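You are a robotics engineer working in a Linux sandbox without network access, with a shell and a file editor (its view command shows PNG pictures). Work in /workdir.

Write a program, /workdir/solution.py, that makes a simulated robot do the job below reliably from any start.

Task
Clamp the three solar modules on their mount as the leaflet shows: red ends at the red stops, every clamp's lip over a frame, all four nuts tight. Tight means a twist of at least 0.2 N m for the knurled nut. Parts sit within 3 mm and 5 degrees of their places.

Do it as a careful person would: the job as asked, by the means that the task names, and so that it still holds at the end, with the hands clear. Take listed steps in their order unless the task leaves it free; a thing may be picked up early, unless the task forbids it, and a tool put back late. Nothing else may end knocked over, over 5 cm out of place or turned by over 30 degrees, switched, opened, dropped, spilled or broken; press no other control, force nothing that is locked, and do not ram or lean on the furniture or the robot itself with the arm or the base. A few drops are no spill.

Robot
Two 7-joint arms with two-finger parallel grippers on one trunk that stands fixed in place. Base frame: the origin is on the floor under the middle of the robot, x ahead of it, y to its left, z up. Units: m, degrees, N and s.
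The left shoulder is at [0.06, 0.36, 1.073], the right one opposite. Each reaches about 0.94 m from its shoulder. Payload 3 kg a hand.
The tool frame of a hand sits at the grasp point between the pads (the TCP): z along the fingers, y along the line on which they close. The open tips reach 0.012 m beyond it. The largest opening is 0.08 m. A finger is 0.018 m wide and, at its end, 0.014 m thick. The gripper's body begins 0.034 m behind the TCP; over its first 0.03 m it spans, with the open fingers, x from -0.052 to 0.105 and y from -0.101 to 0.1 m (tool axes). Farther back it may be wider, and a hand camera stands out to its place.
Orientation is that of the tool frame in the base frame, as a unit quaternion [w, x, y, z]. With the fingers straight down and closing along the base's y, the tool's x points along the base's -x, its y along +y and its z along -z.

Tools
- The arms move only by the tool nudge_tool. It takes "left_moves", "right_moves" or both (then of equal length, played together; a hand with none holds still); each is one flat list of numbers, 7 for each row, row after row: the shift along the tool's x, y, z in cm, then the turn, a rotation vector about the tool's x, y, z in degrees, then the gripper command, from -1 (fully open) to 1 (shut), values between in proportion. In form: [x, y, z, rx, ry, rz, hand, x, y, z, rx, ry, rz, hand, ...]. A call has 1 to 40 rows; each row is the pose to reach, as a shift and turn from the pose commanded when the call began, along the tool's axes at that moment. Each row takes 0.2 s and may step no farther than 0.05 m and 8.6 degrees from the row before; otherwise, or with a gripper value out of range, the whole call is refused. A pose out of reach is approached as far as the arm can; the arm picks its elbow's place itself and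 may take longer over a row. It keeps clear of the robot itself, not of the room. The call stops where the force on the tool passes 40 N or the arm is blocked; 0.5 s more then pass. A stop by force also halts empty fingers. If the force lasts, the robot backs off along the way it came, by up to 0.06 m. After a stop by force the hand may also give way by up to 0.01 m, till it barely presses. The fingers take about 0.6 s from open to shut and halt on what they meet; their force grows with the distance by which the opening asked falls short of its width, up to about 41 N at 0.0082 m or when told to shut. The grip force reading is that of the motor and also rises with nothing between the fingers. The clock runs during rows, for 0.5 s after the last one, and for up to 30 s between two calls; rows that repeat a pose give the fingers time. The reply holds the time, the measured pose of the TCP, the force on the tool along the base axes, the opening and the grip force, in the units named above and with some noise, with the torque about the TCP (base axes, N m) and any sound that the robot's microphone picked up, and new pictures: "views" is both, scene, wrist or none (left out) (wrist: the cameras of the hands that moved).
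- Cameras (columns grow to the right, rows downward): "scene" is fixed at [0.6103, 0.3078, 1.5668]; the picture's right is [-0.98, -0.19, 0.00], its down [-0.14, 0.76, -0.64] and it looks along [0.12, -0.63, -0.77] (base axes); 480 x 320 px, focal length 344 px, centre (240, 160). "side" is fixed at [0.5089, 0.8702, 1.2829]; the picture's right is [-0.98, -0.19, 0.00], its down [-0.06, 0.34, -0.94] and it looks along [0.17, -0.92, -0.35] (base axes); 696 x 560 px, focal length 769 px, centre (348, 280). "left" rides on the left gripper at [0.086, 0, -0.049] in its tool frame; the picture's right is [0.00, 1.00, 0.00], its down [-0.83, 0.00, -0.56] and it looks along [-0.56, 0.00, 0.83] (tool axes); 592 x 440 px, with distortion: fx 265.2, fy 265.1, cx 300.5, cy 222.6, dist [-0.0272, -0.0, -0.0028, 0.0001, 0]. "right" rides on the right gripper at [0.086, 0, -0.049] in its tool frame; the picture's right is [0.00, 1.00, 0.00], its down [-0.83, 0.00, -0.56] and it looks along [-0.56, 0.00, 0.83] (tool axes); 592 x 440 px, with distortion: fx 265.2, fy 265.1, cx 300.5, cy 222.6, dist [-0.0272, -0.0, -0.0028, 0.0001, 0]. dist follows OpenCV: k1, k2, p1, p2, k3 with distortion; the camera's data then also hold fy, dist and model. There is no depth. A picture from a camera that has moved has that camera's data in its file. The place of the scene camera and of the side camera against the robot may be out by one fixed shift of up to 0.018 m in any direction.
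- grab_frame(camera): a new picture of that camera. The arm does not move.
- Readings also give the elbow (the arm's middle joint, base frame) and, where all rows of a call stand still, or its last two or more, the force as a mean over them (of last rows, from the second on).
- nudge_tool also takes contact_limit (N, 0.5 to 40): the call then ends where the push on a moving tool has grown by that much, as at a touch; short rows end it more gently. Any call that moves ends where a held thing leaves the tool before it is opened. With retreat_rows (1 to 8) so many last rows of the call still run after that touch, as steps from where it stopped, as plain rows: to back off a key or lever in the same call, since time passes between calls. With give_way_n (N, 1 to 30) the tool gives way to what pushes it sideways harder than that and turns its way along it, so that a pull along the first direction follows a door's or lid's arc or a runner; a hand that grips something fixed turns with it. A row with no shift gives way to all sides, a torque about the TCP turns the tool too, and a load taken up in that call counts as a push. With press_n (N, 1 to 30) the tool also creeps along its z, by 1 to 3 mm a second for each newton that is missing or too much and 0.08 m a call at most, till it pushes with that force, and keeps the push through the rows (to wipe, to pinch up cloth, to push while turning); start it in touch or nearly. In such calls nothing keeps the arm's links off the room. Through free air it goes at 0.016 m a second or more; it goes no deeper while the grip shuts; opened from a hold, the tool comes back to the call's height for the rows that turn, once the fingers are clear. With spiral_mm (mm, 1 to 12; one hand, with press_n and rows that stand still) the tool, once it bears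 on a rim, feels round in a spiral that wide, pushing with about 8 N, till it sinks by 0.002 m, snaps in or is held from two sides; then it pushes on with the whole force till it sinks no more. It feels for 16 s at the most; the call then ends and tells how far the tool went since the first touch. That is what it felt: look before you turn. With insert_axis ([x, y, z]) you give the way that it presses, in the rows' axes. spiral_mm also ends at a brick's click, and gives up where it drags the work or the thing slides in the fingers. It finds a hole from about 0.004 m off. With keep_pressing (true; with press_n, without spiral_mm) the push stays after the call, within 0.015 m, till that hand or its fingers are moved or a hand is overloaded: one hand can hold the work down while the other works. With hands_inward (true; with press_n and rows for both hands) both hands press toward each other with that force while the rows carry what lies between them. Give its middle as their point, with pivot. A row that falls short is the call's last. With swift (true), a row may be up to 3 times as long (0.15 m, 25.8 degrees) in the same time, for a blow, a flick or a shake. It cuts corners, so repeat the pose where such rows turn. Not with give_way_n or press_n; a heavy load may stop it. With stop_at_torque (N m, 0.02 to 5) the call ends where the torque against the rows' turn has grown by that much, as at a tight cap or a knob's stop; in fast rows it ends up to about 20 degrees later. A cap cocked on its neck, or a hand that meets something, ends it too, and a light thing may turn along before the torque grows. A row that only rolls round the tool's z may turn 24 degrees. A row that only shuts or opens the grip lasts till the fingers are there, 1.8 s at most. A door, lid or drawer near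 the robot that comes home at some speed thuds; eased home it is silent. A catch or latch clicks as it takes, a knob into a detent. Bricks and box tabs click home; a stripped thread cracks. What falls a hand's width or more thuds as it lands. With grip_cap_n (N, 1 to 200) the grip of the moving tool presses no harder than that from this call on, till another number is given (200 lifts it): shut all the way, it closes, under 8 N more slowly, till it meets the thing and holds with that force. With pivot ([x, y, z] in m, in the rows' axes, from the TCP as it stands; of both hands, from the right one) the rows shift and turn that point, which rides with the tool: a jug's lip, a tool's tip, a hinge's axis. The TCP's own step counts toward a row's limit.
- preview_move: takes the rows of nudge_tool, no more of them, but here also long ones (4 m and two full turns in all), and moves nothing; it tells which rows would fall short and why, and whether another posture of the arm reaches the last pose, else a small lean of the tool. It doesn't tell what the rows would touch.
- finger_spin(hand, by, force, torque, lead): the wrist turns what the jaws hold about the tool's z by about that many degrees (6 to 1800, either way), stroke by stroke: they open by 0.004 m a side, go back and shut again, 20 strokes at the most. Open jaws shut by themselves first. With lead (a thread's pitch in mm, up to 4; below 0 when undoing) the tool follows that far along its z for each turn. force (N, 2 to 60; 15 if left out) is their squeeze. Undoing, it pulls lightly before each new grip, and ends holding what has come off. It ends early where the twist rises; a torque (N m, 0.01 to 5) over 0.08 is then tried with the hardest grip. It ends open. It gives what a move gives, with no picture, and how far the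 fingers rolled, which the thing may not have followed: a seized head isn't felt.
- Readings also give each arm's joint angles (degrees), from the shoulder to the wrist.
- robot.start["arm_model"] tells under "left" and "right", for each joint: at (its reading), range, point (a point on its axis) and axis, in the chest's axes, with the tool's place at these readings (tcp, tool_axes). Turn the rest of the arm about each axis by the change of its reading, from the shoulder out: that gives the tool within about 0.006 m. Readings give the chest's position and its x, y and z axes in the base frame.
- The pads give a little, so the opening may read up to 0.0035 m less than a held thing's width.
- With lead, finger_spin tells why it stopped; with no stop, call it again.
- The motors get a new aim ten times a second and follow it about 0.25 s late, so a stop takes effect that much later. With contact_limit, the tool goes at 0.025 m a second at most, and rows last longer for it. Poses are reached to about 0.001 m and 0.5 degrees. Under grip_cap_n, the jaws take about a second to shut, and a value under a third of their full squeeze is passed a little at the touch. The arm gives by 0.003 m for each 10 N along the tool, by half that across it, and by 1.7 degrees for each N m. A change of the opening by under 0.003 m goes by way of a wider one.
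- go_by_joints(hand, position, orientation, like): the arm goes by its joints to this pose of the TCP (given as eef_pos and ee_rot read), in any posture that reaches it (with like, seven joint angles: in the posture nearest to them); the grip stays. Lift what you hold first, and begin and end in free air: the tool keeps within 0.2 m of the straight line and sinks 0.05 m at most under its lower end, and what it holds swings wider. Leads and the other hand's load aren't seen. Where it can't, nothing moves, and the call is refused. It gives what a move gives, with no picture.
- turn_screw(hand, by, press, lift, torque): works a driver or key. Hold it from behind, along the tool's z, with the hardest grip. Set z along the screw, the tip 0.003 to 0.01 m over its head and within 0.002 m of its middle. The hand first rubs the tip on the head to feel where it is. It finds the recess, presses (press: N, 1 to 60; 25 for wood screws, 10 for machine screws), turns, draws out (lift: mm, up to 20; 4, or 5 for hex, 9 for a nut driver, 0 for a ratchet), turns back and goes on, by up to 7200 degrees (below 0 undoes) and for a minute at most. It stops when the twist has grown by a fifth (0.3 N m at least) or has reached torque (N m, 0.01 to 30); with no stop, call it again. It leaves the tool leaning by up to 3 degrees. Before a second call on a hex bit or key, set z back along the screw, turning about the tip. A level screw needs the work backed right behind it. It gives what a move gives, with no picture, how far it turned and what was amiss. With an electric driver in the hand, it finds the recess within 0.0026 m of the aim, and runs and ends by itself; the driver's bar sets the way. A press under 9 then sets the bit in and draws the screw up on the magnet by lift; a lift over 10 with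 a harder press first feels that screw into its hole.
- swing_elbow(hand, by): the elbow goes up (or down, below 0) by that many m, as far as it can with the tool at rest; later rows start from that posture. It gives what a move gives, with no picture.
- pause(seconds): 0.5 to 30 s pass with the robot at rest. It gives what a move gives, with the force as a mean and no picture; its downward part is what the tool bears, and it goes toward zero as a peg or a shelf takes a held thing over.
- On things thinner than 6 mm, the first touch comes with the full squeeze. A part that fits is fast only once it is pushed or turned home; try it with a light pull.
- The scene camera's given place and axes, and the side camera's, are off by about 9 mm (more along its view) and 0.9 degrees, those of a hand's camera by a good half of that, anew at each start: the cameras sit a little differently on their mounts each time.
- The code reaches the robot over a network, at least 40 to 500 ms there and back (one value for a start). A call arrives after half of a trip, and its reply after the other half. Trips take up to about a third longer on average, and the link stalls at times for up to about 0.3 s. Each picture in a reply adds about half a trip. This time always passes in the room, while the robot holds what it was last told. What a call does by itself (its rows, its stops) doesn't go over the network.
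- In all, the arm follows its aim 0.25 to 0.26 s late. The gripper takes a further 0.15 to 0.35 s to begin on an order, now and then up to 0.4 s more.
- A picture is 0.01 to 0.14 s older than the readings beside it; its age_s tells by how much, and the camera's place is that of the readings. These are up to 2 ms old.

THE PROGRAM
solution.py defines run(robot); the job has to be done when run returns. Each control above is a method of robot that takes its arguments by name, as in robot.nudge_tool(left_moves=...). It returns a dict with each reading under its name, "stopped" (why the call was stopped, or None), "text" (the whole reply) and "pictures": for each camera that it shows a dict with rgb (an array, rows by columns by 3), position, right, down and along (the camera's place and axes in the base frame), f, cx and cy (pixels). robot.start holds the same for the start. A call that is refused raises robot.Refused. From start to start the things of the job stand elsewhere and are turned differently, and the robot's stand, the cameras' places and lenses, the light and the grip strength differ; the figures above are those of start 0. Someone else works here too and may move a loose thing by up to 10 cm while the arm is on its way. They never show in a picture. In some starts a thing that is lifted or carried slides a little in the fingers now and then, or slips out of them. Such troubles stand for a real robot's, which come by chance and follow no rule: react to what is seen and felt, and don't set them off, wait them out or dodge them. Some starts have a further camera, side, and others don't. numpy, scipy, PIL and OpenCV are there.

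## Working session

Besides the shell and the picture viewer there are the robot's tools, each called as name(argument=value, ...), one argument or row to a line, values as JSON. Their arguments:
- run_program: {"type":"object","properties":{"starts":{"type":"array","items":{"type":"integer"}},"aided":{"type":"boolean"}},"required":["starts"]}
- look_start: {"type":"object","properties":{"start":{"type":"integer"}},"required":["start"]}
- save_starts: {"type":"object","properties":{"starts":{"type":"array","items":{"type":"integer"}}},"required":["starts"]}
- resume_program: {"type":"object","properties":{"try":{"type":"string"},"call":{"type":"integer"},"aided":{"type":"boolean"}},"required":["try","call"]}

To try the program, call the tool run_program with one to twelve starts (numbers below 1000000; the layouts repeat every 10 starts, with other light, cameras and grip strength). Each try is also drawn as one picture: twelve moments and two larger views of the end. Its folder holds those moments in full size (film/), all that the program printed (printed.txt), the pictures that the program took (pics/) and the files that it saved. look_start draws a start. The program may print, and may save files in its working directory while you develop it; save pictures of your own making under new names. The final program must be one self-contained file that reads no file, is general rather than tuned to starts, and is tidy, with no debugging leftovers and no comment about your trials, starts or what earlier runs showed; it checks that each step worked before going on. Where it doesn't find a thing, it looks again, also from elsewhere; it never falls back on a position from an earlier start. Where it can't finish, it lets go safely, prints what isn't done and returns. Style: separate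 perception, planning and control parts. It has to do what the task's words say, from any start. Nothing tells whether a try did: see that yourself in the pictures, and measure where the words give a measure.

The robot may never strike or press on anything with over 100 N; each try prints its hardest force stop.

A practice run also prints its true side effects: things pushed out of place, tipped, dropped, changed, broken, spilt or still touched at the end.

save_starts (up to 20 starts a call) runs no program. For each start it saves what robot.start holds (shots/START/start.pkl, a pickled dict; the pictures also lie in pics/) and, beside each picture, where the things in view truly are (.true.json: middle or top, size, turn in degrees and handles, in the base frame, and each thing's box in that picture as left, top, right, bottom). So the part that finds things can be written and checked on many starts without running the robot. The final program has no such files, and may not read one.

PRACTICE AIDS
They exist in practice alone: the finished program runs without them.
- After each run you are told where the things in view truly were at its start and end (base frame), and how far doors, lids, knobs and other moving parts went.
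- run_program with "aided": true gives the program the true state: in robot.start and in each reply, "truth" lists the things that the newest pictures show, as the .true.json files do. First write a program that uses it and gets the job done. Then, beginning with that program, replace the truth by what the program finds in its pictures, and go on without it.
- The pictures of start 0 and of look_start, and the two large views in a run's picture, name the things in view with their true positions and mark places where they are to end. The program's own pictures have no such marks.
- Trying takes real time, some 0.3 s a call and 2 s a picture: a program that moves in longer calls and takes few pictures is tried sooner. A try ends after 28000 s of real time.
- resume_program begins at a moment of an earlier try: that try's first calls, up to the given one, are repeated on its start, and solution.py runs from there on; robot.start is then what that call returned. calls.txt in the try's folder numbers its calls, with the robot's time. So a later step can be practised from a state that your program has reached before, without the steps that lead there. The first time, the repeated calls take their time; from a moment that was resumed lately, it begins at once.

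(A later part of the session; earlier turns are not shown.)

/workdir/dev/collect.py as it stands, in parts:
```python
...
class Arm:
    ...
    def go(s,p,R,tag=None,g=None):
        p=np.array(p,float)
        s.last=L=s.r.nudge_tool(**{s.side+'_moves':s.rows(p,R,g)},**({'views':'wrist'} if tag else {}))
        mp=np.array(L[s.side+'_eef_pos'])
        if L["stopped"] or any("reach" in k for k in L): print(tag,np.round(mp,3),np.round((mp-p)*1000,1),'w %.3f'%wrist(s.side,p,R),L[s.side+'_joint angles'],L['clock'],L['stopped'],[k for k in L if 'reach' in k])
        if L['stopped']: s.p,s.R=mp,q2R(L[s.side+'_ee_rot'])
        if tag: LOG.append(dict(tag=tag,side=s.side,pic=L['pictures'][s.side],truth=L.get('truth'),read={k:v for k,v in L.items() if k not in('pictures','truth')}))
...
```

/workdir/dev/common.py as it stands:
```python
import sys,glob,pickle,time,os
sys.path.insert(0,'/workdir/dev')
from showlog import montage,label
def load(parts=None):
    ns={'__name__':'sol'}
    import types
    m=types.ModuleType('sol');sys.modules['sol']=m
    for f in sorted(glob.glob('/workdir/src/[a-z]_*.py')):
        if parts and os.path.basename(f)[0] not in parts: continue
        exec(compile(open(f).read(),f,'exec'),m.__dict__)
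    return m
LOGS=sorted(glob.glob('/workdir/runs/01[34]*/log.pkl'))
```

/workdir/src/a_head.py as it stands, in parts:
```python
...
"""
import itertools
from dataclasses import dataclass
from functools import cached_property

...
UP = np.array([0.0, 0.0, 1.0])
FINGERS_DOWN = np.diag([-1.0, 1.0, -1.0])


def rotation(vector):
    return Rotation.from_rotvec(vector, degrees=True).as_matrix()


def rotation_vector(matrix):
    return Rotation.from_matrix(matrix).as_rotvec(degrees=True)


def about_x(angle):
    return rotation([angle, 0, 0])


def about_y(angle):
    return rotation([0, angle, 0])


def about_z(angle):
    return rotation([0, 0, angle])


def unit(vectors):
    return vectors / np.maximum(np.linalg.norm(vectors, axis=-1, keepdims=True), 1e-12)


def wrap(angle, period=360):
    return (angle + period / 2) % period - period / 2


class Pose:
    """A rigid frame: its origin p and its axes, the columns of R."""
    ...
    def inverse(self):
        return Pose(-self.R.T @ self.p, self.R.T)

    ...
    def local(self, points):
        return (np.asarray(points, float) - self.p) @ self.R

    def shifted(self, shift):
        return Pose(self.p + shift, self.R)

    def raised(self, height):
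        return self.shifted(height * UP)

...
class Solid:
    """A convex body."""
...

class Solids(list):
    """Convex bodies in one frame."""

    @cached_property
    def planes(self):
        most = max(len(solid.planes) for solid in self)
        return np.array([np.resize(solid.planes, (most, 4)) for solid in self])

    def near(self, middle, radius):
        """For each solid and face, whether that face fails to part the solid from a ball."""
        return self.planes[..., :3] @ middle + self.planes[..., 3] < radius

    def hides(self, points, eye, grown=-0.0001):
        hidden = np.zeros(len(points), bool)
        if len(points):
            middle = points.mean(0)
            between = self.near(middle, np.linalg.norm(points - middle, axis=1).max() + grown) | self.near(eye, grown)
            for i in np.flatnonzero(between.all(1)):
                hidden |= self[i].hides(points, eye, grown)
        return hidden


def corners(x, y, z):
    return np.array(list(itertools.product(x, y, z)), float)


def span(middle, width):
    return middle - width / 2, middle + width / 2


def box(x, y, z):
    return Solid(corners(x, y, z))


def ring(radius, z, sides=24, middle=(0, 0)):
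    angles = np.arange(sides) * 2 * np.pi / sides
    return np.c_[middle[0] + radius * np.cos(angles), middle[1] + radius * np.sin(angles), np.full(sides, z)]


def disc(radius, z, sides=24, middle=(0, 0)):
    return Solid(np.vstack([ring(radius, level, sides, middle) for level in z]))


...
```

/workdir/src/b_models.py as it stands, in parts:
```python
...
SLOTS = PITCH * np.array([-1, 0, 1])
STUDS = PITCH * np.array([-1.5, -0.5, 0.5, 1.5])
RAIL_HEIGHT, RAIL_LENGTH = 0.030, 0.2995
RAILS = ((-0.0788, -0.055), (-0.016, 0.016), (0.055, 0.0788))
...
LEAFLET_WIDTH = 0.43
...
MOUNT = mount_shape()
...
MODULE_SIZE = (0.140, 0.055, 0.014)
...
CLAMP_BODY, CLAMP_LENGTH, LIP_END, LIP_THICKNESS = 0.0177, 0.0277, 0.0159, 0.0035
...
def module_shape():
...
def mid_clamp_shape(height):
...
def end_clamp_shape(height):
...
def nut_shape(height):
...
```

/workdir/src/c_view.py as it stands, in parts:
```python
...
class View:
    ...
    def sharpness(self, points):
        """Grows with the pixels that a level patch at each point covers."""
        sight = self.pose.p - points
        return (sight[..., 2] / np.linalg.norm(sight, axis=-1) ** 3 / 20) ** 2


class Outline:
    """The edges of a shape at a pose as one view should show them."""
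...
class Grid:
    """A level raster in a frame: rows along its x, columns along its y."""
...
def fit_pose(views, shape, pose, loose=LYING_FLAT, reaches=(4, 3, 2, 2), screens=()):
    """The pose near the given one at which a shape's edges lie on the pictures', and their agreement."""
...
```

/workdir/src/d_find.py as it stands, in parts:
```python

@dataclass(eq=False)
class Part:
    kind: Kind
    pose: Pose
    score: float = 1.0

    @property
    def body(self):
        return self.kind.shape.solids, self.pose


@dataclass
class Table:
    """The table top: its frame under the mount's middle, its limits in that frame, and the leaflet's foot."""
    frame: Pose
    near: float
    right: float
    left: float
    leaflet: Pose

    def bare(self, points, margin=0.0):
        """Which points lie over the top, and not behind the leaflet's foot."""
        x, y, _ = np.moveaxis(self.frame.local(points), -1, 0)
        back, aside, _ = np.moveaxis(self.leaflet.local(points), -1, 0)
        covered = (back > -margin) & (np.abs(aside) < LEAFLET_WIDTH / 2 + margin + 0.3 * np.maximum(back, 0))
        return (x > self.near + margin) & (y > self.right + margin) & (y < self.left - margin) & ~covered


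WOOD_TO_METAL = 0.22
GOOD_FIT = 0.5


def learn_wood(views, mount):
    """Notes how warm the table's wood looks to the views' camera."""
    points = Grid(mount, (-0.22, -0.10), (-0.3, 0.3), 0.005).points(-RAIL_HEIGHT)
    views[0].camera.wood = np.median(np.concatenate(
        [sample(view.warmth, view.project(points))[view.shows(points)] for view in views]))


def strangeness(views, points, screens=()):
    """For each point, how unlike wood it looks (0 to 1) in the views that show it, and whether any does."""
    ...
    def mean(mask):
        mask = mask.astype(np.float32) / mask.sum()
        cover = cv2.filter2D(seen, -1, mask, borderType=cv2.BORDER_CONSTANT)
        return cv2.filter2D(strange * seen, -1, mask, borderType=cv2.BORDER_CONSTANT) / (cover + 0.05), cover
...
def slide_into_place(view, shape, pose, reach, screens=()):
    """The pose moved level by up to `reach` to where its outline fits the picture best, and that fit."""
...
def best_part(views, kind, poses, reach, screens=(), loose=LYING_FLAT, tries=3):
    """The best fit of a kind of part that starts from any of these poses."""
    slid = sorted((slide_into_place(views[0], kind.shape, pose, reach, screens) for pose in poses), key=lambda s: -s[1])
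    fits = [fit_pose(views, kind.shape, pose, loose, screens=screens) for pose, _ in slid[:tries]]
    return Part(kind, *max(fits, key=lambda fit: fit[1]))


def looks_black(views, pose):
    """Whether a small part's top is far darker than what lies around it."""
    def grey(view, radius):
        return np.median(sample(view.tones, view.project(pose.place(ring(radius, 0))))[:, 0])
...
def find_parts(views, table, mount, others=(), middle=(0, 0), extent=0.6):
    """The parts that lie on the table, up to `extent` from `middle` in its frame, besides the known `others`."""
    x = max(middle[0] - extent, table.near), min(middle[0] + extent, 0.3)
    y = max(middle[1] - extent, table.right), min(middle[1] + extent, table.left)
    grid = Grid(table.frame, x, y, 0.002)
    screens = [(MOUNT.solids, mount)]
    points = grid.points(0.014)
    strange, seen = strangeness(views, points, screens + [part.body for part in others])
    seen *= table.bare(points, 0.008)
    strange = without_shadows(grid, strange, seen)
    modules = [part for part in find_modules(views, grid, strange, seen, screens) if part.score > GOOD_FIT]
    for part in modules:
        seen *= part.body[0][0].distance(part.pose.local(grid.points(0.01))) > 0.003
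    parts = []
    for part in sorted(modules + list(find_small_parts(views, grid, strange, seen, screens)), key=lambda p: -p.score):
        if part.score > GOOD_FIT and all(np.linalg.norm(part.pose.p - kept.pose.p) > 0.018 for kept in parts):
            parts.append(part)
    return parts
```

```bash
cd /workdir && python - <<'EOF'
s=open('src/a_head.py').read()
old=s[s.index('class Solids(list):'):s.index('    def near(self, middle, radius):')]
s=s.replace(old,'''class Solids(list):
    """Convex bodies in one frame."""

    @cached_property
    def planes(self):
        most = max(len(solid.planes) for solid in self)
        return np.array([np.resize(solid.planes, (most, 4)) for solid in self])

    @cached_property
    def corners(self):
        most = max(len(solid.corners) for solid in self)
        return np.array([np.resize(solid.corners, (most, 3)) for solid in self])

    def placed(self, pose):
        return Solids(Solid(pose.place(solid.corners)) for solid in self)

    def gap(self, others, pose):
        """The least gap to other solids that stand at this pose, never overrated; below 0 where they may cut."""
        points = pose.place(others.corners)
        middles = points.mean(1)
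        radii = np.linalg.norm(points - middles[:, None], axis=-1).max(1)
        rough = (self.planes[..., :3] @ middles.T + self.planes[..., 3:]).max(1) - radii
        mine, theirs = np.nonzero(rough < FAR_APART)
        if not len(mine):
            return FAR_APART

        def beyond(planes, corners):
            return ((planes[..., :3] @ corners.transpose(0, 2, 1)).min(2) + planes[..., 3]).max(1)

        return np.maximum(beyond(self.planes[mine], points[theirs]),
                          beyond(others.planes[theirs], pose.local(self.corners[mine]))).min()

''')
s=s.replace("FINGERS_DOWN = np.diag([-1.0, 1.0, -1.0])\n","FINGERS_DOWN = np.diag([-1.0, 1.0, -1.0])\nFAR_APART = 0.03\n")
s=s.replace("from functools import cached_property","from functools import cache, cached_property")
s=s.replace("import itertools\n","import copy\nimport itertools\n")
s=s.replace('''    @property
    def yaw(self):''','''    def apart(self, other):
        """The distance and the angle between two poses."""
        return np.linalg.norm(self.p - other.p), np.linalg.norm(rotation_vector(self.R.T @ other.R))

    @property
    def yaw(self):''')
open('src/a_head.py','w').write(s)

s=open('src/b_models.py').read()
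old=s[s.index('@dataclass(eq=False)\nclass Kind'):]
s=s.replace(old,'''@dataclass(eq=False)
class Kind:
    name: str
    count: int
    shape: Shape
    height: float
    period: float  # the turn after which it looks the same; 0 for a round thing
    mistaken_turns: tuple  # turns after which it looks nearly the same
    good_fit: float  # the least agreement with a picture at which it is taken to be there
    grip_depth: float  # how far the fingertips reach below its top

    @cached_property
    def bounds(self):
        """Middle and size of the box around it."""
        points = self.shape.solids.corners.reshape(-1, 3)
        return (points.min(0) + points.max(0)) / 2, np.ptp(points, axis=0)


MODULE = Kind("solar module", 3, module_shape(), MODULE_SIZE[2], 360, (180,), 0.52, 0.010)
MID_CLAMP = Kind("mid clamp", 2, mid_clamp_shape(0.0147), 0.015, 180, (90,), 0.60, 0.0065)
END_CLAMP = Kind("end clamp", 2, end_clamp_shape(0.0177), 0.018, 360, (90, 180, 270), 0.50, 0.009)
NUT = Kind("knurled nut", 4, nut_shape(0.017), 0.017, 0, (), 0.62, 0.011)
KINDS = (MODULE, MID_CLAMP, END_CLAMP, NUT)

# The hand, in the tool frame.
FINGER_WIDTH, TIP_LENGTH, WIDEST_OPENING = 0.018, 0.012, 0.08
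HAND_BODY = Solids([
    Solid(np.vstack([corners(span(0, 0.046), span(0, 0.204), [-0.033]),
                     corners(span(0, 0.062), span(0, 0.206), [-0.065]),
                     corners(span(0, 0.064), span(0, 0.190), [-0.110])])),
    box((-0.054, -0.020), span(0, 0.036), (-0.085, -0.037)),
    box((0.020, 0.108), span(0, 0.046), (-0.105, -0.041)),
    disc(0.052, (-0.290, -0.105), 8)])


def finger_solids(opening):
    solids = Solids()
    for side in (-1, 1):
        levels = [corners(span(0, width), side * (opening / 2 + np.array(y)), [z]) for z, width, y in (
            (TIP_LENGTH, FINGER_WIDTH, (0, 0.013)), (-0.006, 0.019, (0, 0.016)), (-0.020, 0.021, (0.006, 0.026)),
            (-0.040, 0.024, (0.0, 0.030)))]
        solids += [Solid(np.vstack(pair)) for pair in zip(levels, levels[1:])]
    return solids
''')
open('src/b_models.py','w').write(s)

s=open('src/d_find.py').read()
s=s.replace("GOOD_FIT = 0.5\n","")
s=s.replace('''    @property
    def body(self):
        return self.kind.shape.solids, self.pose
''','''    @property
    def body(self):
        return self.kind.shape.solids, self.pose

    @property
    def middle(self):
        return self.pose.place(self.kind.bounds[0])

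    @property
    def credible(self):
        return self.score > self.kind.good_fit
''')
s=s.replace('''    fits = [fit_pose(views, kind.shape, pose, loose, screens=screens) for pose, _ in slid[:tries]]
    return Part(kind, *max(fits, key=lambda fit: fit[1]))
''','''    fits = [fit_pose(views, kind.shape, pose, loose, screens=screens) for pose, _ in slid[:tries]]
    best, middle = max(fits, key=lambda fit: fit[1])[0], Pose(kind.bounds[0])
    for turn in kind.mistaken_turns:
        turned = best @ middle @ Pose(R=about_z(turn)) @ middle.inverse()
        fits.append(fit_pose(views, kind.shape, turned, loose, screens=screens))
    return Part(kind, *max(fits, key=lambda fit: fit[1]))
''')
s=s.replace("tries=3","tries=2")
s=s.replace("if part.score > GOOD_FIT]","if part.credible]").replace("if part.score > GOOD_FIT and","if part.credible and")
open('src/d_find.py','w').write(s)
EOF
cat > src/e_check.py <<'EOF'


def in_plain_sight(view, part, screens):
    outline = Outline(view, part.kind.shape, part.pose, screens)
    return outline.share > 0.7 and view.sharpness(part.pose.p) > 0.05


def found_again(view, part, screens):
    """A known part as a closer picture shows it, or None where it isn't there."""
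    pose, _ = slide_into_place(view, part.kind.shape, part.pose, 0.004, screens)
    again = Part(part.kind, *fit_pose([view], part.kind.shape, pose, screens=screens))
    return again if again.score > part.kind.good_fit - 0.05 else None


IN_FINGERS = np.array([0.003, 0.0005, 0.001, 0.5, 6, 0.5])


def held_part(view, kind, expected):
    """The part between the fingers, posed in the tool frame; it can slide and turn only along the pads."""
    view = copy.copy(view)
    view.tool = Pose()
    fits = [fit_pose([view], kind.shape, expected, IN_FINGERS)]
    return Part(kind, *max(fits, key=lambda fit: fit[1]))


ON_THE_MOUNT = np.array([0.003, 0.003, 0.002, 3, 3, 6])


def placed_part(views, kind, goal, screens):
    """The part that lies at or near its place on the mount."""
    return Part(kind, *fit_pose(views, kind.shape, goal, ON_THE_MOUNT, (5, 3, 2, 2), screens))
EOF
cat > src/f_plan.py <<'EOF'


# ============================================================================
# Planning
# ============================================================================

SIDES = ("right", "left")
SHOULDERS = {"right": np.array([0.06, -0.36, 1.073]), "left": np.array([0.06, 0.36, 1.073])}
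ARM_LENGTH = 0.714  # from the shoulder to the wrist, with the elbow not quite straight
WRIST_BACK, WRIST_ASIDE = 0.207, 0.088
WRIST = Solids([Solid(np.vstack([ring(0.045, -0.066, 8), ring(0.075, -0.025, 8), ring(0.075, 0.06, 8)]))])
YAW_RANGES = {"right": (-103, 185), "left": (-185, 103)}  # of the tool, against its bearing from the shoulder
CARRY_HEIGHT = 0.096  # of the TCP over the table; what it holds then clears the studs


def tool_axes(yaw, lean=0):
    """Fingers down and closing across the heading `yaw`, their tips leaned toward that heading."""
    return about_z(yaw) @ about_y(-lean) @ FINGERS_DOWN


def wrist_point(side, tool):
    axis = tool.R[:, 2]
    flange = tool.p - WRIST_BACK * axis
    inward = SHOULDERS[side] - flange
    return flange + WRIST_ASIDE * unit(inward - (inward @ axis) * axis)


def overreach(side, tool):
    return np.linalg.norm(wrist_point(side, tool) - SHOULDERS[side]) - ARM_LENGTH


def yaw_range(side, point):
    x, y, _ = point - SHOULDERS[side]
    return np.degrees(np.arctan2(y, x)) + np.array(YAW_RANGES[side])


def tool_yaw(side, tool):
    """The tool's yaw, counted so that the wrist never has to turn through its stop."""
    middle = yaw_range(side, tool.p).mean()
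    return middle + wrap(np.degrees(np.arctan2(-tool.R[0, 1], tool.R[1, 1])) - middle)


def reaches(side, tool, spare=0.0):
    low, high = yaw_range(side, tool.p)
    return overreach(side, tool) < -spare and low <= tool_yaw(side, tool) <= high


def within_reach(side, tool):
    """The pose, drawn toward the shoulder as far as the arm's length needs."""
    inward = unit((SHOULDERS[side] - tool.p) * [1, 1, 0])
    return tool.shifted(1.1 * max(overreach(side, tool), 0) * inward)


def sweep(side, start, end):
    """Poses from one to the other, closely spaced."""
    first, last = tool_yaw(side, start), tool_yaw(side, end)
    lean = about_z(-first) @ start.R
    change = rotation_vector(about_z(-last) @ end.R @ lean.T)
    count = int(max(np.linalg.norm(end.p - start.p) / 0.03, np.hypot(last - first, np.linalg.norm(change)) / 6.5)) + 1
    return [within_reach(side, Pose(start.p + share * (end.p - start.p),
                                    about_z(first + share * (last - first)) @ rotation(share * change) @ lean))
            for share in np.arange(1, count) / count] + [end]


@cache
def hand_solids(opening):
    return Solids(finger_solids(opening) + HAND_BODY)


def room_solids(table):
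    """Space to keep out of: the wall on the right, the furniture on the left and the leaning leaflet."""
    room = Solids([box((table.near - 0.3, 0.6), (table.right - 0.2, table.right - 0.004), (-0.1, 0.8)),
                   box((table.near + 0.19, 0.6), (table.left + 0.078, table.left + 0.5), (-0.1, 0.235)),
                   box((table.near + 0.27, 0.6), (table.left + 0.026, table.left + 0.1), (0.118, 0.15))])
    width = span(0, LEAFLET_WIDTH + 0.02)
    leaflet = np.vstack([corners((-0.004, 0.25), width, [0]), corners((0.12, 0.25), width, [0.28])])
    return room.placed(table.frame) + [Solid(table.leaflet.place(leaflet))]


@dataclass(eq=False)
class Place:
    """Where a part is to end."""
    name: str
    kind: Kind
    pose: Pose
    filled: bool = False

    @property
    def body(self):
        return self.kind.shape.solids, self.pose


def lay_out(mount, red):
    """The places in the leaflet's order: modules, mid clamps, end clamps, nuts."""
    def place(number, kind, y, z, yaw):
        return Place(f"{kind.name} {number + 1}", kind, mount @ Pose([0, y, z], about_z(yaw)))

    tops = [END_CLAMP.height, MODULE.height + LIP_THICKNESS]
    tops += tops[::-1]
    return ([place(i, MODULE, SLOTS[i], MODULE.height, 0 if red[i] > 0 else 180) for i in (1, 0, 2)]
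            + [place(i - 1, MID_CLAMP, STUDS[i], tops[i], 90) for i in (1, 2)]
            + [place(i // 3, END_CLAMP, STUDS[i], tops[i], -90 * np.sign(STUDS[i])) for i in (0, 3)]
            + [place(i, NUT, STUDS[i], tops[i] + NUT.height, 0) for i in (1, 2, 0, 3)])


class Scene:
    """What is known of the workplace."""

    def __init__(self, mount, table):
        self.mount, self.table = mount, table
        self.fixed = Solids(room_solids(table) + MOUNT.solids.placed(mount))
        self.places, self.loose = [], []

    @property
    def level(self):
        return self.table.frame.p[2]

    def screens(self, without=None):
        """The mount and what is on it."""
        return [(MOUNT.solids, self.mount)] + [p.body for p in self.places if p.filled and p is not without]

    def space(self, without=None):
        things = [place for place in self.places if place.filled] + self.loose
        solids = Solids(self.fixed)
        for thing in things:
            if thing is not without:
                solids += thing.kind.shape.solids.placed(thing.pose)
        return Space(solids, self.level)

    def in_the_way(self, part):
        """Whether a part lies where the modules are to go."""
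        x, y, _ = np.abs(self.mount.local(part.middle))
        return x < RAILS[2][1] and y < RAIL_LENGTH / 2


@dataclass
class Space:
    """The obstacles at one moment."""
    solids: Solids
    level: float

    def gap(self, side, tool, opening, load=None):
        """How far the hand, and the part that it may hold, stay from everything."""
        gap = min(self.solids.gap(hand_solids(round(opening, 3)), tool),
                  self.solids.gap(WRIST, Pose(wrist_point(side, tool))),
                  tool.place(HAND_BODY.corners)[..., 2].min() - self.level)
        return min(gap, self.solids.gap(load.kind.shape.solids, tool @ load.pose)) if load else gap

    def above(self, tool, extra=0.0):
        """The pose raised to carrying height."""
        return tool.raised(max(self.level + CARRY_HEIGHT + extra - tool.p[2], 0))

    def open_from_above(self, side, tool, opening, margin):
        top = self.above(tool)
        return all(self.gap(side, Pose(point, tool.R), opening) > margin for point in np.linspace(tool.p, top.p, 5))


def route(scene, side, start, goal, opening, load=None):
    """The legs of a free way from one pose to another: up, across and down. None where there is none."""
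    space = scene.space()
    for extra in (0.0, 0.04, 0.12):
        first, last = (within_reach(side, space.above(pose, extra)) for pose in (start, goal))
        margin = min(0.009, *(space.gap(side, pose, opening, load) - 0.001 for pose in (first, last, goal)))
        front = scene.table.frame.place([-0.2, 0, CARRY_HEIGHT + extra + 0.04])
        for detour in ([], [Pose(first.p, last.R)], [Pose(last.p, first.R)], [Pose(front, first.R), Pose(front, last.R)]):
            stops = [first, *detour, last]
            legs = [sweep(side, *pair) for pair in zip(stops, stops[1:])]
            if all(overreach(side, pose) < 0.002 and space.gap(side, pose, opening, load) > margin
                   for leg in legs for pose in leg):
                return [[first], *legs, [goal]]
    return None


def viewpoint(scene, side, camera, target, azimuth, pitch, distance):
    """A free pose of the tool whose camera looks at the target about so: `pitch` is counted from straight down."""
    along = camera.given.R[:, 2]
    built_in = np.degrees(np.arctan2(-along[0], along[2]))
    space = scene.space()
    for ease in np.linspace(0, 1, 6):
        axes = tool_axes(azimuth * (1 - 0.5 * ease), pitch + 12 * ease - built_in)
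        tool = Pose(target - axes @ ((distance + 0.08 * ease) * along + camera.given.p), axes)
        if reaches(side, tool) and space.gap(side, tool, WIDEST_OPENING) > 0.02:
            return tool
    return None


@dataclass(eq=False)
class Grasp:
    """A way to hold a kind of part."""
    tool: Pose  # in the part's frame, before the fingers close
    held: Pose  # the part in the tool frame, once they have lined it up
    width: float
    cost: float
    fits_mount: bool


@cache
def grasps_of(kind):
    """All ways to hold an upright part, the best first."""
    middle, size = kind.bounds
    if kind is MODULE:
        styles = [(turn, sign * offset, cost, 0.02 < offset < 0.045) for turn in (0, 180) for sign in (-1, 1)
                  for offset, cost in ((0.024, 0), (0.034, 2), (0.043, 4), (0.002, 0), (0.057, 10))]
    elif kind is NUT:
        styles = [(turn, 0, 0, True) for turn in range(0, 360, 15)]
    else:
        styles = [(turn, 0, 8 * bool(turn % 180), not turn % 180) for turn in range(0, 360, 90)]
    grasps = []
    leans, skews = (0, -8, 8, -16, 16, -24, 24, -32, 32, -40, 40), (0,) if kind is NUT else (0, -10, 10, -20, 20)
    for (turn, offset, cost, fits), lean, skew in itertools.product(styles, leans, skews):
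        sine, cosine = np.sin(np.radians(lean)), np.cos(np.radians(lean))
        rise = TIP_LENGTH * cosine + FINGER_WIDTH / 2 * abs(sine) - kind.grip_depth
        hand = Pose([-0.007 * sine, 0, rise], tool_axes(0, lean))
        spot = [offset + (0 if fits else middle[0]), 0, 0]
        lined_up, tool = (Pose(spot, about_z(turn + angle)) @ hand for angle in (0, skew))
        width = size[0] if turn % 180 == 90 else size[1]
        fits_mount = fits and not skew and abs(lean) <= (24 if kind is MODULE else 0)
        grasps.append(Grasp(tool, lined_up.inverse(), width, cost + 0.6 * abs(lean) + 1.2 * abs(skew), fits_mount))
    return sorted(grasps, key=lambda grasp: grasp.cost)


@dataclass
class Move:
    """One pick and where it leads: to its place on the mount, or to a spot on the table."""
    side: str
    part: Part
    grasp: Grasp
    opening: float
    cost: float
    spot: Pose = None

    @property
    def tool(self):
        return self.part.pose @ self.grasp.tool


ROOM_TO_GRIP = ((0.011, 0.008, 0), (0.007, 0.004, 6), (0.004, 0.0015, 18))  # a finger's play, the least gap, the cost
RELEASE_PLAY = 0.0033
FIRST_TURN = 96


def picks(space, side, part, grasps, yaw_now=0.0):
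    """The moves by which this hand can take a part, about the best first."""
    for grasp in grasps:
        tool = part.pose @ grasp.tool
        if not reaches(side, tool, 0.002):
            continue
        askew = np.radians(grasp.held.inverse().apart(grasp.tool)[1])
        width = grasp.width / np.cos(askew) + FINGER_WIDTH * np.tan(askew)
        for play, margin, cost in ROOM_TO_GRIP:
            opening = min(width + 2 * play, WIDEST_OPENING)
            if space.gap(side, tool, opening) > margin and space.open_from_above(side, tool, opening, margin):
                cost += grasp.cost + 0.02 * abs(tool_yaw(side, tool) - yaw_now) + 30 * (side == "left")
                yield Move(side, part, grasp, opening, cost)
                break


def seat_pose(space, side, place, held, width):
    """The tool's pose at which a part held so sits in its place, or None where the hand can't be there."""
    if place.kind is NUT:
        tool = place.pose @ held.inverse()
        turns = [yaw_range(side, tool.p)[0] + FIRST_TURN - tool_yaw(side, tool)]
    else:
        turns = np.arange(0, 360, place.kind.period)
    tools = [place.pose @ Pose(R=about_z(turn)) @ held.inverse() for turn in turns]
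    for tool in sorted(tools, key=lambda tool: abs(tool_yaw(side, tool) - yaw_range(side, tool.p).mean())):
        if reaches(side, tool) and space.open_from_above(side, tool, width + 2 * RELEASE_PLAY, -0.001):
            return tool
    return None


def cheapest(moves):
    """The best of moves that come about the best first."""
    best = None
    for move in moves:
        if best and move.grasp.cost > best.cost - 30 * (best.side == "left"):
            break
        best = move if best is None or move.cost < best.cost else best
    return best


def fitting_grasps(space, side, place):
    """The grasps in which this hand can bring a part into a place."""
    return [grasp for grasp in grasps_of(place.kind)
            if grasp.fits_mount and seat_pose(space, side, place, grasp.held, grasp.width)]


def free_spots(scene, space, kind, start):
    """Poses on the table in front of and beside the mount with room all round, the nearest to `start` first."""
    table = scene.table
    points = Grid(table.frame, (table.near + 0.04, 0), (table.right + 0.14, table.left - 0.04), 0.02).points(kind.height)
    turns = (0, -30, 30, -60, 60, -90, 90) if kind.period else (0,)
    spots = [(np.linalg.norm(point - start.p) + 0.0005 * abs(turn), point, turn)
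             for point in points.reshape(-1, 3) for turn in turns]
    for _, point, turn in sorted(spots, key=lambda spot: spot[0]):
        spot = Pose(point, about_z(start.yaw + turn))
        if (not scene.in_the_way(Part(kind, spot)) and table.bare(spot.place(kind.shape.solids.corners), 0.02).all()
                and space.solids.gap(kind.shape.solids, spot) > 0.018):
            yield spot


def landing(scene, space, side, load, width, start, handy):
    """A free spot at which this hand can put its load down, and for which `handy` holds."""
    for spot in free_spots(scene, space, load.kind, start):
        tool = spot @ load.pose.inverse()
        if (reaches(side, tool, 0.01) and handy(spot)
                and space.open_from_above(side, tool, width + 2 * RELEASE_PLAY, 0.006)):
            return spot
    return None


def plan_move(scene, place, parts, yaws, direct=True):
    """The best move toward filling a place: one of the parts goes there, or else to a spot from which it can."""
    here = scene.space()
    fitting = {side: fitting_grasps(here, side, place) for side in SIDES}
    spaces = {part: scene.space(without=part) for part in parts}
    moves = [cheapest(picks(spaces[part], side, part, fitting[side], yaws[side]))
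             for part in parts for side in SIDES if direct]
    if any(moves):
        return min(filter(None, moves), key=lambda move: move.cost)
    moves = [cheapest(picks(spaces[part], side, part, grasps_of(part.kind), yaws[side]))
             for part in parts for side in SIDES]
    for move in sorted(filter(None, moves), key=lambda move: move.cost):
        space = spaces[move.part]

        def handy(spot):
            easy = (picks(space, side, Part(place.kind, spot), fitting[side][:24]) for side in SIDES)
            return any(pick.cost - pick.grasp.cost < 6 + 30 * (pick.side == "left") and pick.grasp.cost < 3
                       for pick in itertools.chain(*easy))

        load = Part(place.kind, move.grasp.held)
        move.spot = landing(scene, space, move.side, load, move.grasp.width, move.part.pose, handy)
        if move.spot:
            return move
    return None
EOF
python dev/t_find.py | cut -c1-20,75-220
cat > dev/t_plan.py <<'EOF'
from common import *
S=load('abcdef'); globals().update({k:v for k,v in vars(S).items() if not k.startswith('__')})
W=pickle.load(open('dev/worlds.pkl','rb'));K={k.name:k for k in KINDS}
def mkscene(w):
    M=Pose(w[0],w[1]);sc=Scene(M,Table(M.raised(-0.03),w[2],w[3],w[4],Pose(w[5],w[6])))
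    sc.places=lay_out(M,[1,-1,1]);sc.loose=[Part(K[n],Pose(p,R)) for n,p,R in w[7]];return sc
def desc(m):
    t=m.tool;lean=np.degrees(np.arccos(-t.R[2,2]))
    return '%s %s@%s yaw%.0f lean%.0f off%.0f op%.0f c%.0f'%(m.side[0],m.part.kind.name[:3],m.part.pose.p[:2].round(2),tool_yaw(m.side,t),lean,m.grasp.tool.p[0]*1000,m.opening*1000,m.cost)+(' -> %s/%.0f'%(m.spot.p[:2].round(2),wrap(m.spot.yaw-m.part.pose.yaw)) if m.spot else '')
def simulate(sc,verbose=True):
    yaws={'left':0,'right':0};cur={'right':Pose([0.6,-0.27,1.0],FINGERS_DOWN),'left':Pose([0.42,0.33,1.1],FINGERS_DOWN)};out=[];ok=True
    for place in sc.places:
        for it in range(8):
            t0=time.time()
            way=[p for p in sc.loose if sc.in_the_way(p)]
            if way: m=plan_move(sc,next(p for p in sc.places if p.kind is way[0].kind and not p.filled),way[:1],yaws,False)
            else: m=plan_move(sc,place,[p for p in sc.loose if p.kind is place.kind],yaws)
            dt=time.time()-t0
            if m is None: out.append('NONE %s %s %.1fs'%(place.name,[p.pose.p[:2].round(3) for p in sc.loose if p.kind is place.kind],dt));ok=False;break
            sp=sc.space();r1=route(sc,m.side,cur[m.side],sp.above(m.tool),m.opening)
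            sc.loose.remove(m.part);sp=sc.space()
            g=m.spot@m.grasp.held.inverse() if m.spot else seat_pose(sp,m.side,place,m.grasp.held,m.grasp.width)
            r2=route(sc,m.side,sp.above(m.tool),sp.above(g),m.grasp.width,Part(m.part.kind,m.grasp.held))
            cur[m.side]=sp.above(g);yaws[m.side]=tool_yaw(m.side,g)
            if m.cost>9 or m.spot or not r1 or not r2 or dt>3: out.append(desc(m)+' routes %s %s %.1fs'%(r1 and len(r1),r2 and len(r2),dt))
            ok&=bool(r1 and r2)
            if m.spot: sc.loose.append(Part(m.part.kind,m.spot))
            else: place.filled=True;break
    return ok,out
if __name__=='__main__':
    for f,w in W.items():
        if not f[-10:-8].startswith('t'): continue
        t0=time.time();ok,out=simulate(mkscene(w));print(f[-15:-8],ok,'%.0fs'%(time.time()-t0));[print('    ',o) for o in out]
EOF
python dev/t_plan.py
```

```text
_start0 0.8 9.3s [-011 []
_start1 0.6 9.4s [-0[]
_start8 0.9 12.0s [-1 ['end clamp@[0.67 0.13]:end clamp 0.64/1.4/-0']
_start2 0.7 8.4s [-01 ['end clamp@[0.57 0.08]:end clamp 0.62/0.3/0']
start21 0.7 11.9s [-11 []
_start3 0.8 11.7s [-1 []
start30 0.8 11.5s [- 11 []
_start4 0.8 11.7s [-11 ['end clamp@[ 0.68 -0.21]:end clamp 0.64/0.5/-0']
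start46 0.8 12.1s [-[]
_start5 1.0 11.1s [- 11 []
start58 0.8 10.8s [-1 ['end clamp@[0.67 0.13]:end clamp 0.64/0.5/0']
_start6 0.9 10.4s [-11 []
start69 0.8 9.3s [-0 []
_start7 0.7 9.0s [-0]
_start9 0.7 9.2s [-0 []
_start0 True 5s
     r knu@[ 0.75 -0.3 ] yaw4 lean0 off0 op39 c6 -> [ 0.67 -0.27]/0 routes 3 3 0.9s
     r sol@[ 0.72 -0.61] yaw-18 lean24 off-46 op63 c37 routes 3 3 0.4s
     r end@[ 0.64 -0.31] yaw33 lean0 off4 op47 c9 -> [ 0.63 -0.31]/-30 routes 3 3 0.2s
_start1 False 5s
     r sol@[ 0.82 -0.03] yaw-7 lean0 off57 op69 c16 -> [0.77 0.01]/0 routes 3 3 0.8s
     NONE end clamp 2 [array([0.863, 0.06 ])] 0.1s
_start8 True 8s
     r knu@[ 0.76 -0.2 ] yaw179 lean8 off-1 op39 c14 -> [ 0.65 -0.32]/0 routes 3 3 1.4s
     r sol@[ 0.78 -0.39] yaw5 lean0 off-24 op69 c10 routes 3 3 0.6s
     l sol@[0.86 0.07] yaw-44 lean24 off5 op73 c63 -> [ 0.61 -0.  ]/0 routes 5 3 1.1s
_start2 True 7s
     r sol@[ 0.79 -0.43] yaw15 lean0 off24 op63 c18 routes 3 3 0.5s
     r end@[ 0.69 -0.21] yaw2 lean0 off0 op42 c8 -> [ 0.67 -0.21]/0 routes 3 3 0.2s
     r knu@[ 0.7  -0.27] yaw-4 lean8 off-1 op33 c23 -> [ 0.67 -0.27]/0 routes 3 3 1.5s
_start3 True 7s
     r knu@[ 0.76 -0.21] yaw183 lean8 off-1 op33 c26 -> [ 0.67 -0.2 ]/0 routes 3 3 1.1s
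     r sol@[ 0.74 -0.54] yaw2 lean0 off-24 op69 c10 routes 3 3 0.6s
     r sol@[0.8  0.06] yaw38 lean8 off44 op69 c16 -> [0.75 0.06]/-30 routes 3 3 0.6s
     r mid@[ 0.68 -0.08] yaw17 lean8 off0 op46 c20 -> [ 0.65 -0.08]/0 routes 3 3 0.4s
     r end@[ 0.62 -0.2 ] yaw-19 lean0 off4 op47 c9 -> [ 0.61 -0.18]/30 routes 3 3 0.1s
_start4 True 5s
     l sol@[0.84 0.03] yaw-50 lean24 off-1 op73 c87 -> [0.75 0.03]/0 routes 5 3 0.7s
     r end@[ 0.68 -0.21] yaw-3 lean0 off4 op47 c10 -> [ 0.65 -0.23]/30 routes 3 3 0.2s
_start5 True 8s
     l sol@[0.85 0.04] yaw-177 lean40 off20 op80 c82 -> [0.77 0.03]/0 routes 5 3 1.6s
     r mid@[ 0.69 -0.2 ] yaw8 lean8 off-1 op45 c24 -> [ 0.67 -0.19]/0 routes 3 3 0.5s
     r end@[ 0.7  -0.28] yaw177 lean8 off1 op39 c37 -> [ 0.67 -0.29]/0 routes 3 3 0.9s
_start6 True 7s
     r knu@[ 0.76 -0.15] yaw5 lean8 off-1 op33 c23 -> [ 0.67 -0.15]/0 routes 3 3 1.0s
     r knu@[ 0.75 -0.32] yaw3 lean0 off0 op33 c18 -> [ 0.67 -0.31]/0 routes 3 3 1.1s
     r sol@[0.83 0.04] yaw26 lean16 off26 op77 c10 -> [0.77 0.03]/0 routes 3 3 0.4s
     r end@[0.56 0.06] yaw53 lean0 off0 op50 c1 -> [0.57 0.05]/-30 routes 3 3 0.1s
_start7 True 5s
_start9 False 7s
     r sol@[0.83 0.05] yaw184 lean24 off-60 op73 c42 -> [0.77 0.03]/0 routes 3 3 2.6s
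     NONE mid clamp 2 [array([ 0.868, -0.032])] 0.1s
     r end@[ 0.65 -0.11] yaw80 lean0 off0 op42 c9 -> [ 0.65 -0.11]/30 routes 3 3 0.1s
```

```bash
cd /workdir && cat > dev/t_far.py <<'EOF'
from t_plan import *
for key,kind in (('start1/',END_CLAMP),('start9/',MID_CLAMP)):
    f=[f for f in W if key in f][0];sc=mkscene(W[f])
    part=max([p for p in sc.loose if p.kind is kind],key=lambda p:p.pose.p[0]);print(key,part.pose.p.round(3),round(part.pose.yaw),'mount',sc.mount.p.round(3),[(p.pose.p[:2].round(3),round(p.pose.yaw)) for p in sc.loose if p.kind is MODULE])
    for nomod in (0,1):
      if nomod: sc.loose=[p for p in sc.loose if p.kind is not MODULE]
      sp=sc.space(part);res=[]
      for side in SIDES:
        for yaw in range(0,360,10):
            for lean in range(-50,51,5):
                for roll in (0,-10,10,-20,20):
                  for off in (0,0.007):
                    s,c=np.sin(np.radians(lean)),np.cos(np.radians(lean))
                    R=tool_axes(yaw,lean)@about_x(roll);h=about_z(yaw)[:,0]
                    p=part.middle*[1,1,0]+UP*(part.pose.p[2]+0.012*c+0.009*abs(s)-0.010)-h*0.007*s-off*h*np.sign(h[0])
                    t=Pose(p,R);o=overreach(side,t)
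                    if o<0.004 and reaches(side,t,-0.004):
                        g=sp.gap(side,t,0.05)
                        if g>-0.004: res.append((round(min(g,0.006-o)*1000,1),side,yaw,round(wrap(yaw-part.pose.yaw,90)),lean,roll,off,round(o*1000,1),round(g*1000,1)))
      print(' nomod',nomod,len(res))
      for cond in (lambda r:r[5]==0 and r[6]==0,lambda r:r[5]==0,lambda r:abs(r[5])<=10,lambda r:True):
        print('   ',sorted(filter(cond,res),reverse=True)[:3])
EOF
python dev/t_far.py
```

```text
start1/ [0.863 0.06  0.757] 45 mount [ 0.79  -0.23   0.769] [(array([ 0.817, -0.027]), 173), (array([ 0.749, -0.586]), 61), (array([ 0.711, -0.447]), -1)]
 nomod 0 103
    [(np.float64(3.9), 'left', 200, -25, -50, 0, 0, np.float64(-16.8), np.float64(3.9)), (np.float64(2.9), 'left', 210, -15, -40, 0, 0, np.float64(2.8), np.float64(2.9)), (np.float64(2.7), 'left', 200, -25, -45, 0, 0, np.float64(-13.8), np.float64(2.7))]
    [(np.float64(4.3), 'left', 190, -35, -50, 0, 0.007, np.float64(-31.3), np.float64(4.3)), (np.float64(3.9), 'left', 200, -25, -50, 0, 0, np.float64(-16.8), np.float64(3.9)), (np.float64(2.9), 'left', 210, -15, -40, 0, 0.007, np.float64(-1.0), np.float64(2.9))]
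    [(np.float64(7.6), 'left', 220, -5, -30, -10, 0.007, np.float64(-1.6), np.float64(10.5)), (np.float64(5.6), 'left', 220, -5, -35, -10, 0.007, np.float64(-4.7), np.float64(5.6)), (np.float64(5.6), 'left', 220, -5, -35, -10, 0, np.float64(-1.8), np.float64(5.6))]
    [(np.float64(9.9), 'left', 50, 5, 15, 20, 0.007, np.float64(-4.1), np.float64(9.9)), (np.float64(7.7), 'left', 220, -5, -30, -20, 0, np.float64(-15.7), np.float64(7.7)), (np.float64(7.6), 'left', 220, -5, -30, -10, 0.007, np.float64(-1.6), np.float64(10.5))]
 nomod 1 152
    [(np.float64(6.5), 'left', 210, -15, -45, 0, 0, np.float64(-0.5), np.float64(11.0)), (np.float64(5.2), 'left', 210, -15, -50, 0, 0, np.float64(-2.8), np.float64(5.2)), (np.float64(5.2), 'left', 200, -25, -50, 0, 0, np.float64(-16.8), np.float64(5.2))]
    [(np.float64(10.2), 'left', 210, -15, -45, 0, 0.007, np.float64(-4.2), np.float64(10.5)), (np.float64(7.7), 'left', 200, -25, -45, 0, 0.007, np.float64(-18.6), np.float64(7.7)), (np.float64(7.0), 'left', 210, -15, -40, 0, 0.007, np.float64(-1.0), np.float64(13.8))]
    [(np.float64(13.8), 'left', 210, -15, -40, -10, 0.007, np.float64(-19.0), np.float64(13.8)), (np.float64(13.0), 'left', 220, -5, -40, -10, 0.007, np.float64(-7.0), np.float64(14.0)), (np.float64(10.7), 'left', 220, -5, -35, -10, 0.007, np.float64(-4.7), np.float64(19.5))]
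    [(np.float64(13.8), 'left', 210, -15, -40, -10, 0.007, np.float64(-19.0), np.float64(13.8)), (np.float64(13.0), 'left', 220, -5, -40, -10, 0.007, np.float64(-7.0), np.float64(14.0)), (np.float64(11.1), 'left', 50, 5, 20, 20, 0.007, np.float64(-6.8), np.float64(11.1))]
start9/ [ 0.868 -0.032  0.755] 167 mount [ 0.79 -0.23  0.77] [(array([ 0.655, -0.596]), -112), (array([ 0.803, -0.462]), 19), (array([0.832, 0.049]), -6)]
 nomod 0 22
    [(np.float64(-1.0), 'right', 180, 13, -30, 0, 0, np.float64(2.9), np.float64(-1.0)), (np.float64(-1.0), 'right', 0, 13, 30, 0, 0, np.float64(2.9), np.float64(-1.0)), (np.float64(-1.4), 'right', 180, 13, -35, 0, 0, np.float64(-4.2), np.float64(-1.4))]
    [(np.float64(1.0), 'right', 180, 13, -30, 0, 0.007, np.float64(-3.3), np.float64(1.0)), (np.float64(1.0), 'right', 0, 13, 30, 0, 0.007, np.float64(-3.3), np.float64(1.0)), (np.float64(0.3), 'right', 160, -7, -40, 0, 0.007, np.float64(1.4), np.float64(0.3))]
    [(np.float64(1.0), 'right', 180, 13, -30, 0, 0.007, np.float64(-3.3), np.float64(1.0)), (np.float64(1.0), 'right', 0, 13, 30, 0, 0.007, np.float64(-3.3), np.float64(1.0)), (np.float64(0.3), 'right', 160, -7, -40, 0, 0.007, np.float64(1.4), np.float64(0.3))]
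    [(np.float64(1.0), 'right', 180, 13, -30, 0, 0.007, np.float64(-3.3), np.float64(1.0)), (np.float64(1.0), 'right', 0, 13, 30, 0, 0.007, np.float64(-3.3), np.float64(1.0)), (np.float64(0.3), 'right', 160, -7, -40, 0, 0.007, np.float64(1.4), np.float64(0.3))]
 nomod 1 28
    [(np.float64(-1.0), 'right', 180, 13, -30, 0, 0, np.float64(2.9), np.float64(-1.0)), (np.float64(-1.0), 'right', 0, 13, 30, 0, 0, np.float64(2.9), np.float64(-1.0)), (np.float64(-1.4), 'right', 180, 13, -35, 0, 0, np.float64(-4.2), np.float64(-1.4))]
    [(np.float64(1.0), 'right', 180, 13, -30, 0, 0.007, np.float64(-3.3), np.float64(1.0)), (np.float64(1.0), 'right', 0, 13, 30, 0, 0.007, np.float64(-3.3), np.float64(1.0)), (np.float64(0.3), 'right', 160, -7, -40, 0, 0.007, np.float64(1.4), np.float64(0.3))]
    [(np.float64(1.3), 'right', 190, 23, -30, -10, 0.007, np.float64(-0.7), np.float64(1.3)), (np.float64(1.1), 'right', 190, 23, -35, -10, 0.007, np.float64(-8.5), np.float64(1.1)), (np.float64(1.0), 'right', 190, 23, -40, -10, 0.007, np.float64(-14.6), np.float64(1.0))]
    [(np.float64(1.3), 'right', 190, 23, -30, -10, 0.007, np.float64(-0.7), np.float64(1.3)), (np.float64(1.1), 'right', 190, 23, -35, -10, 0.007, np.float64(-8.5), np.float64(1.1)), (np.float64(1.0), 'right', 190, 23, -40, -10, 0.007, np.float64(-14.6), np.float64(1.0))]
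```

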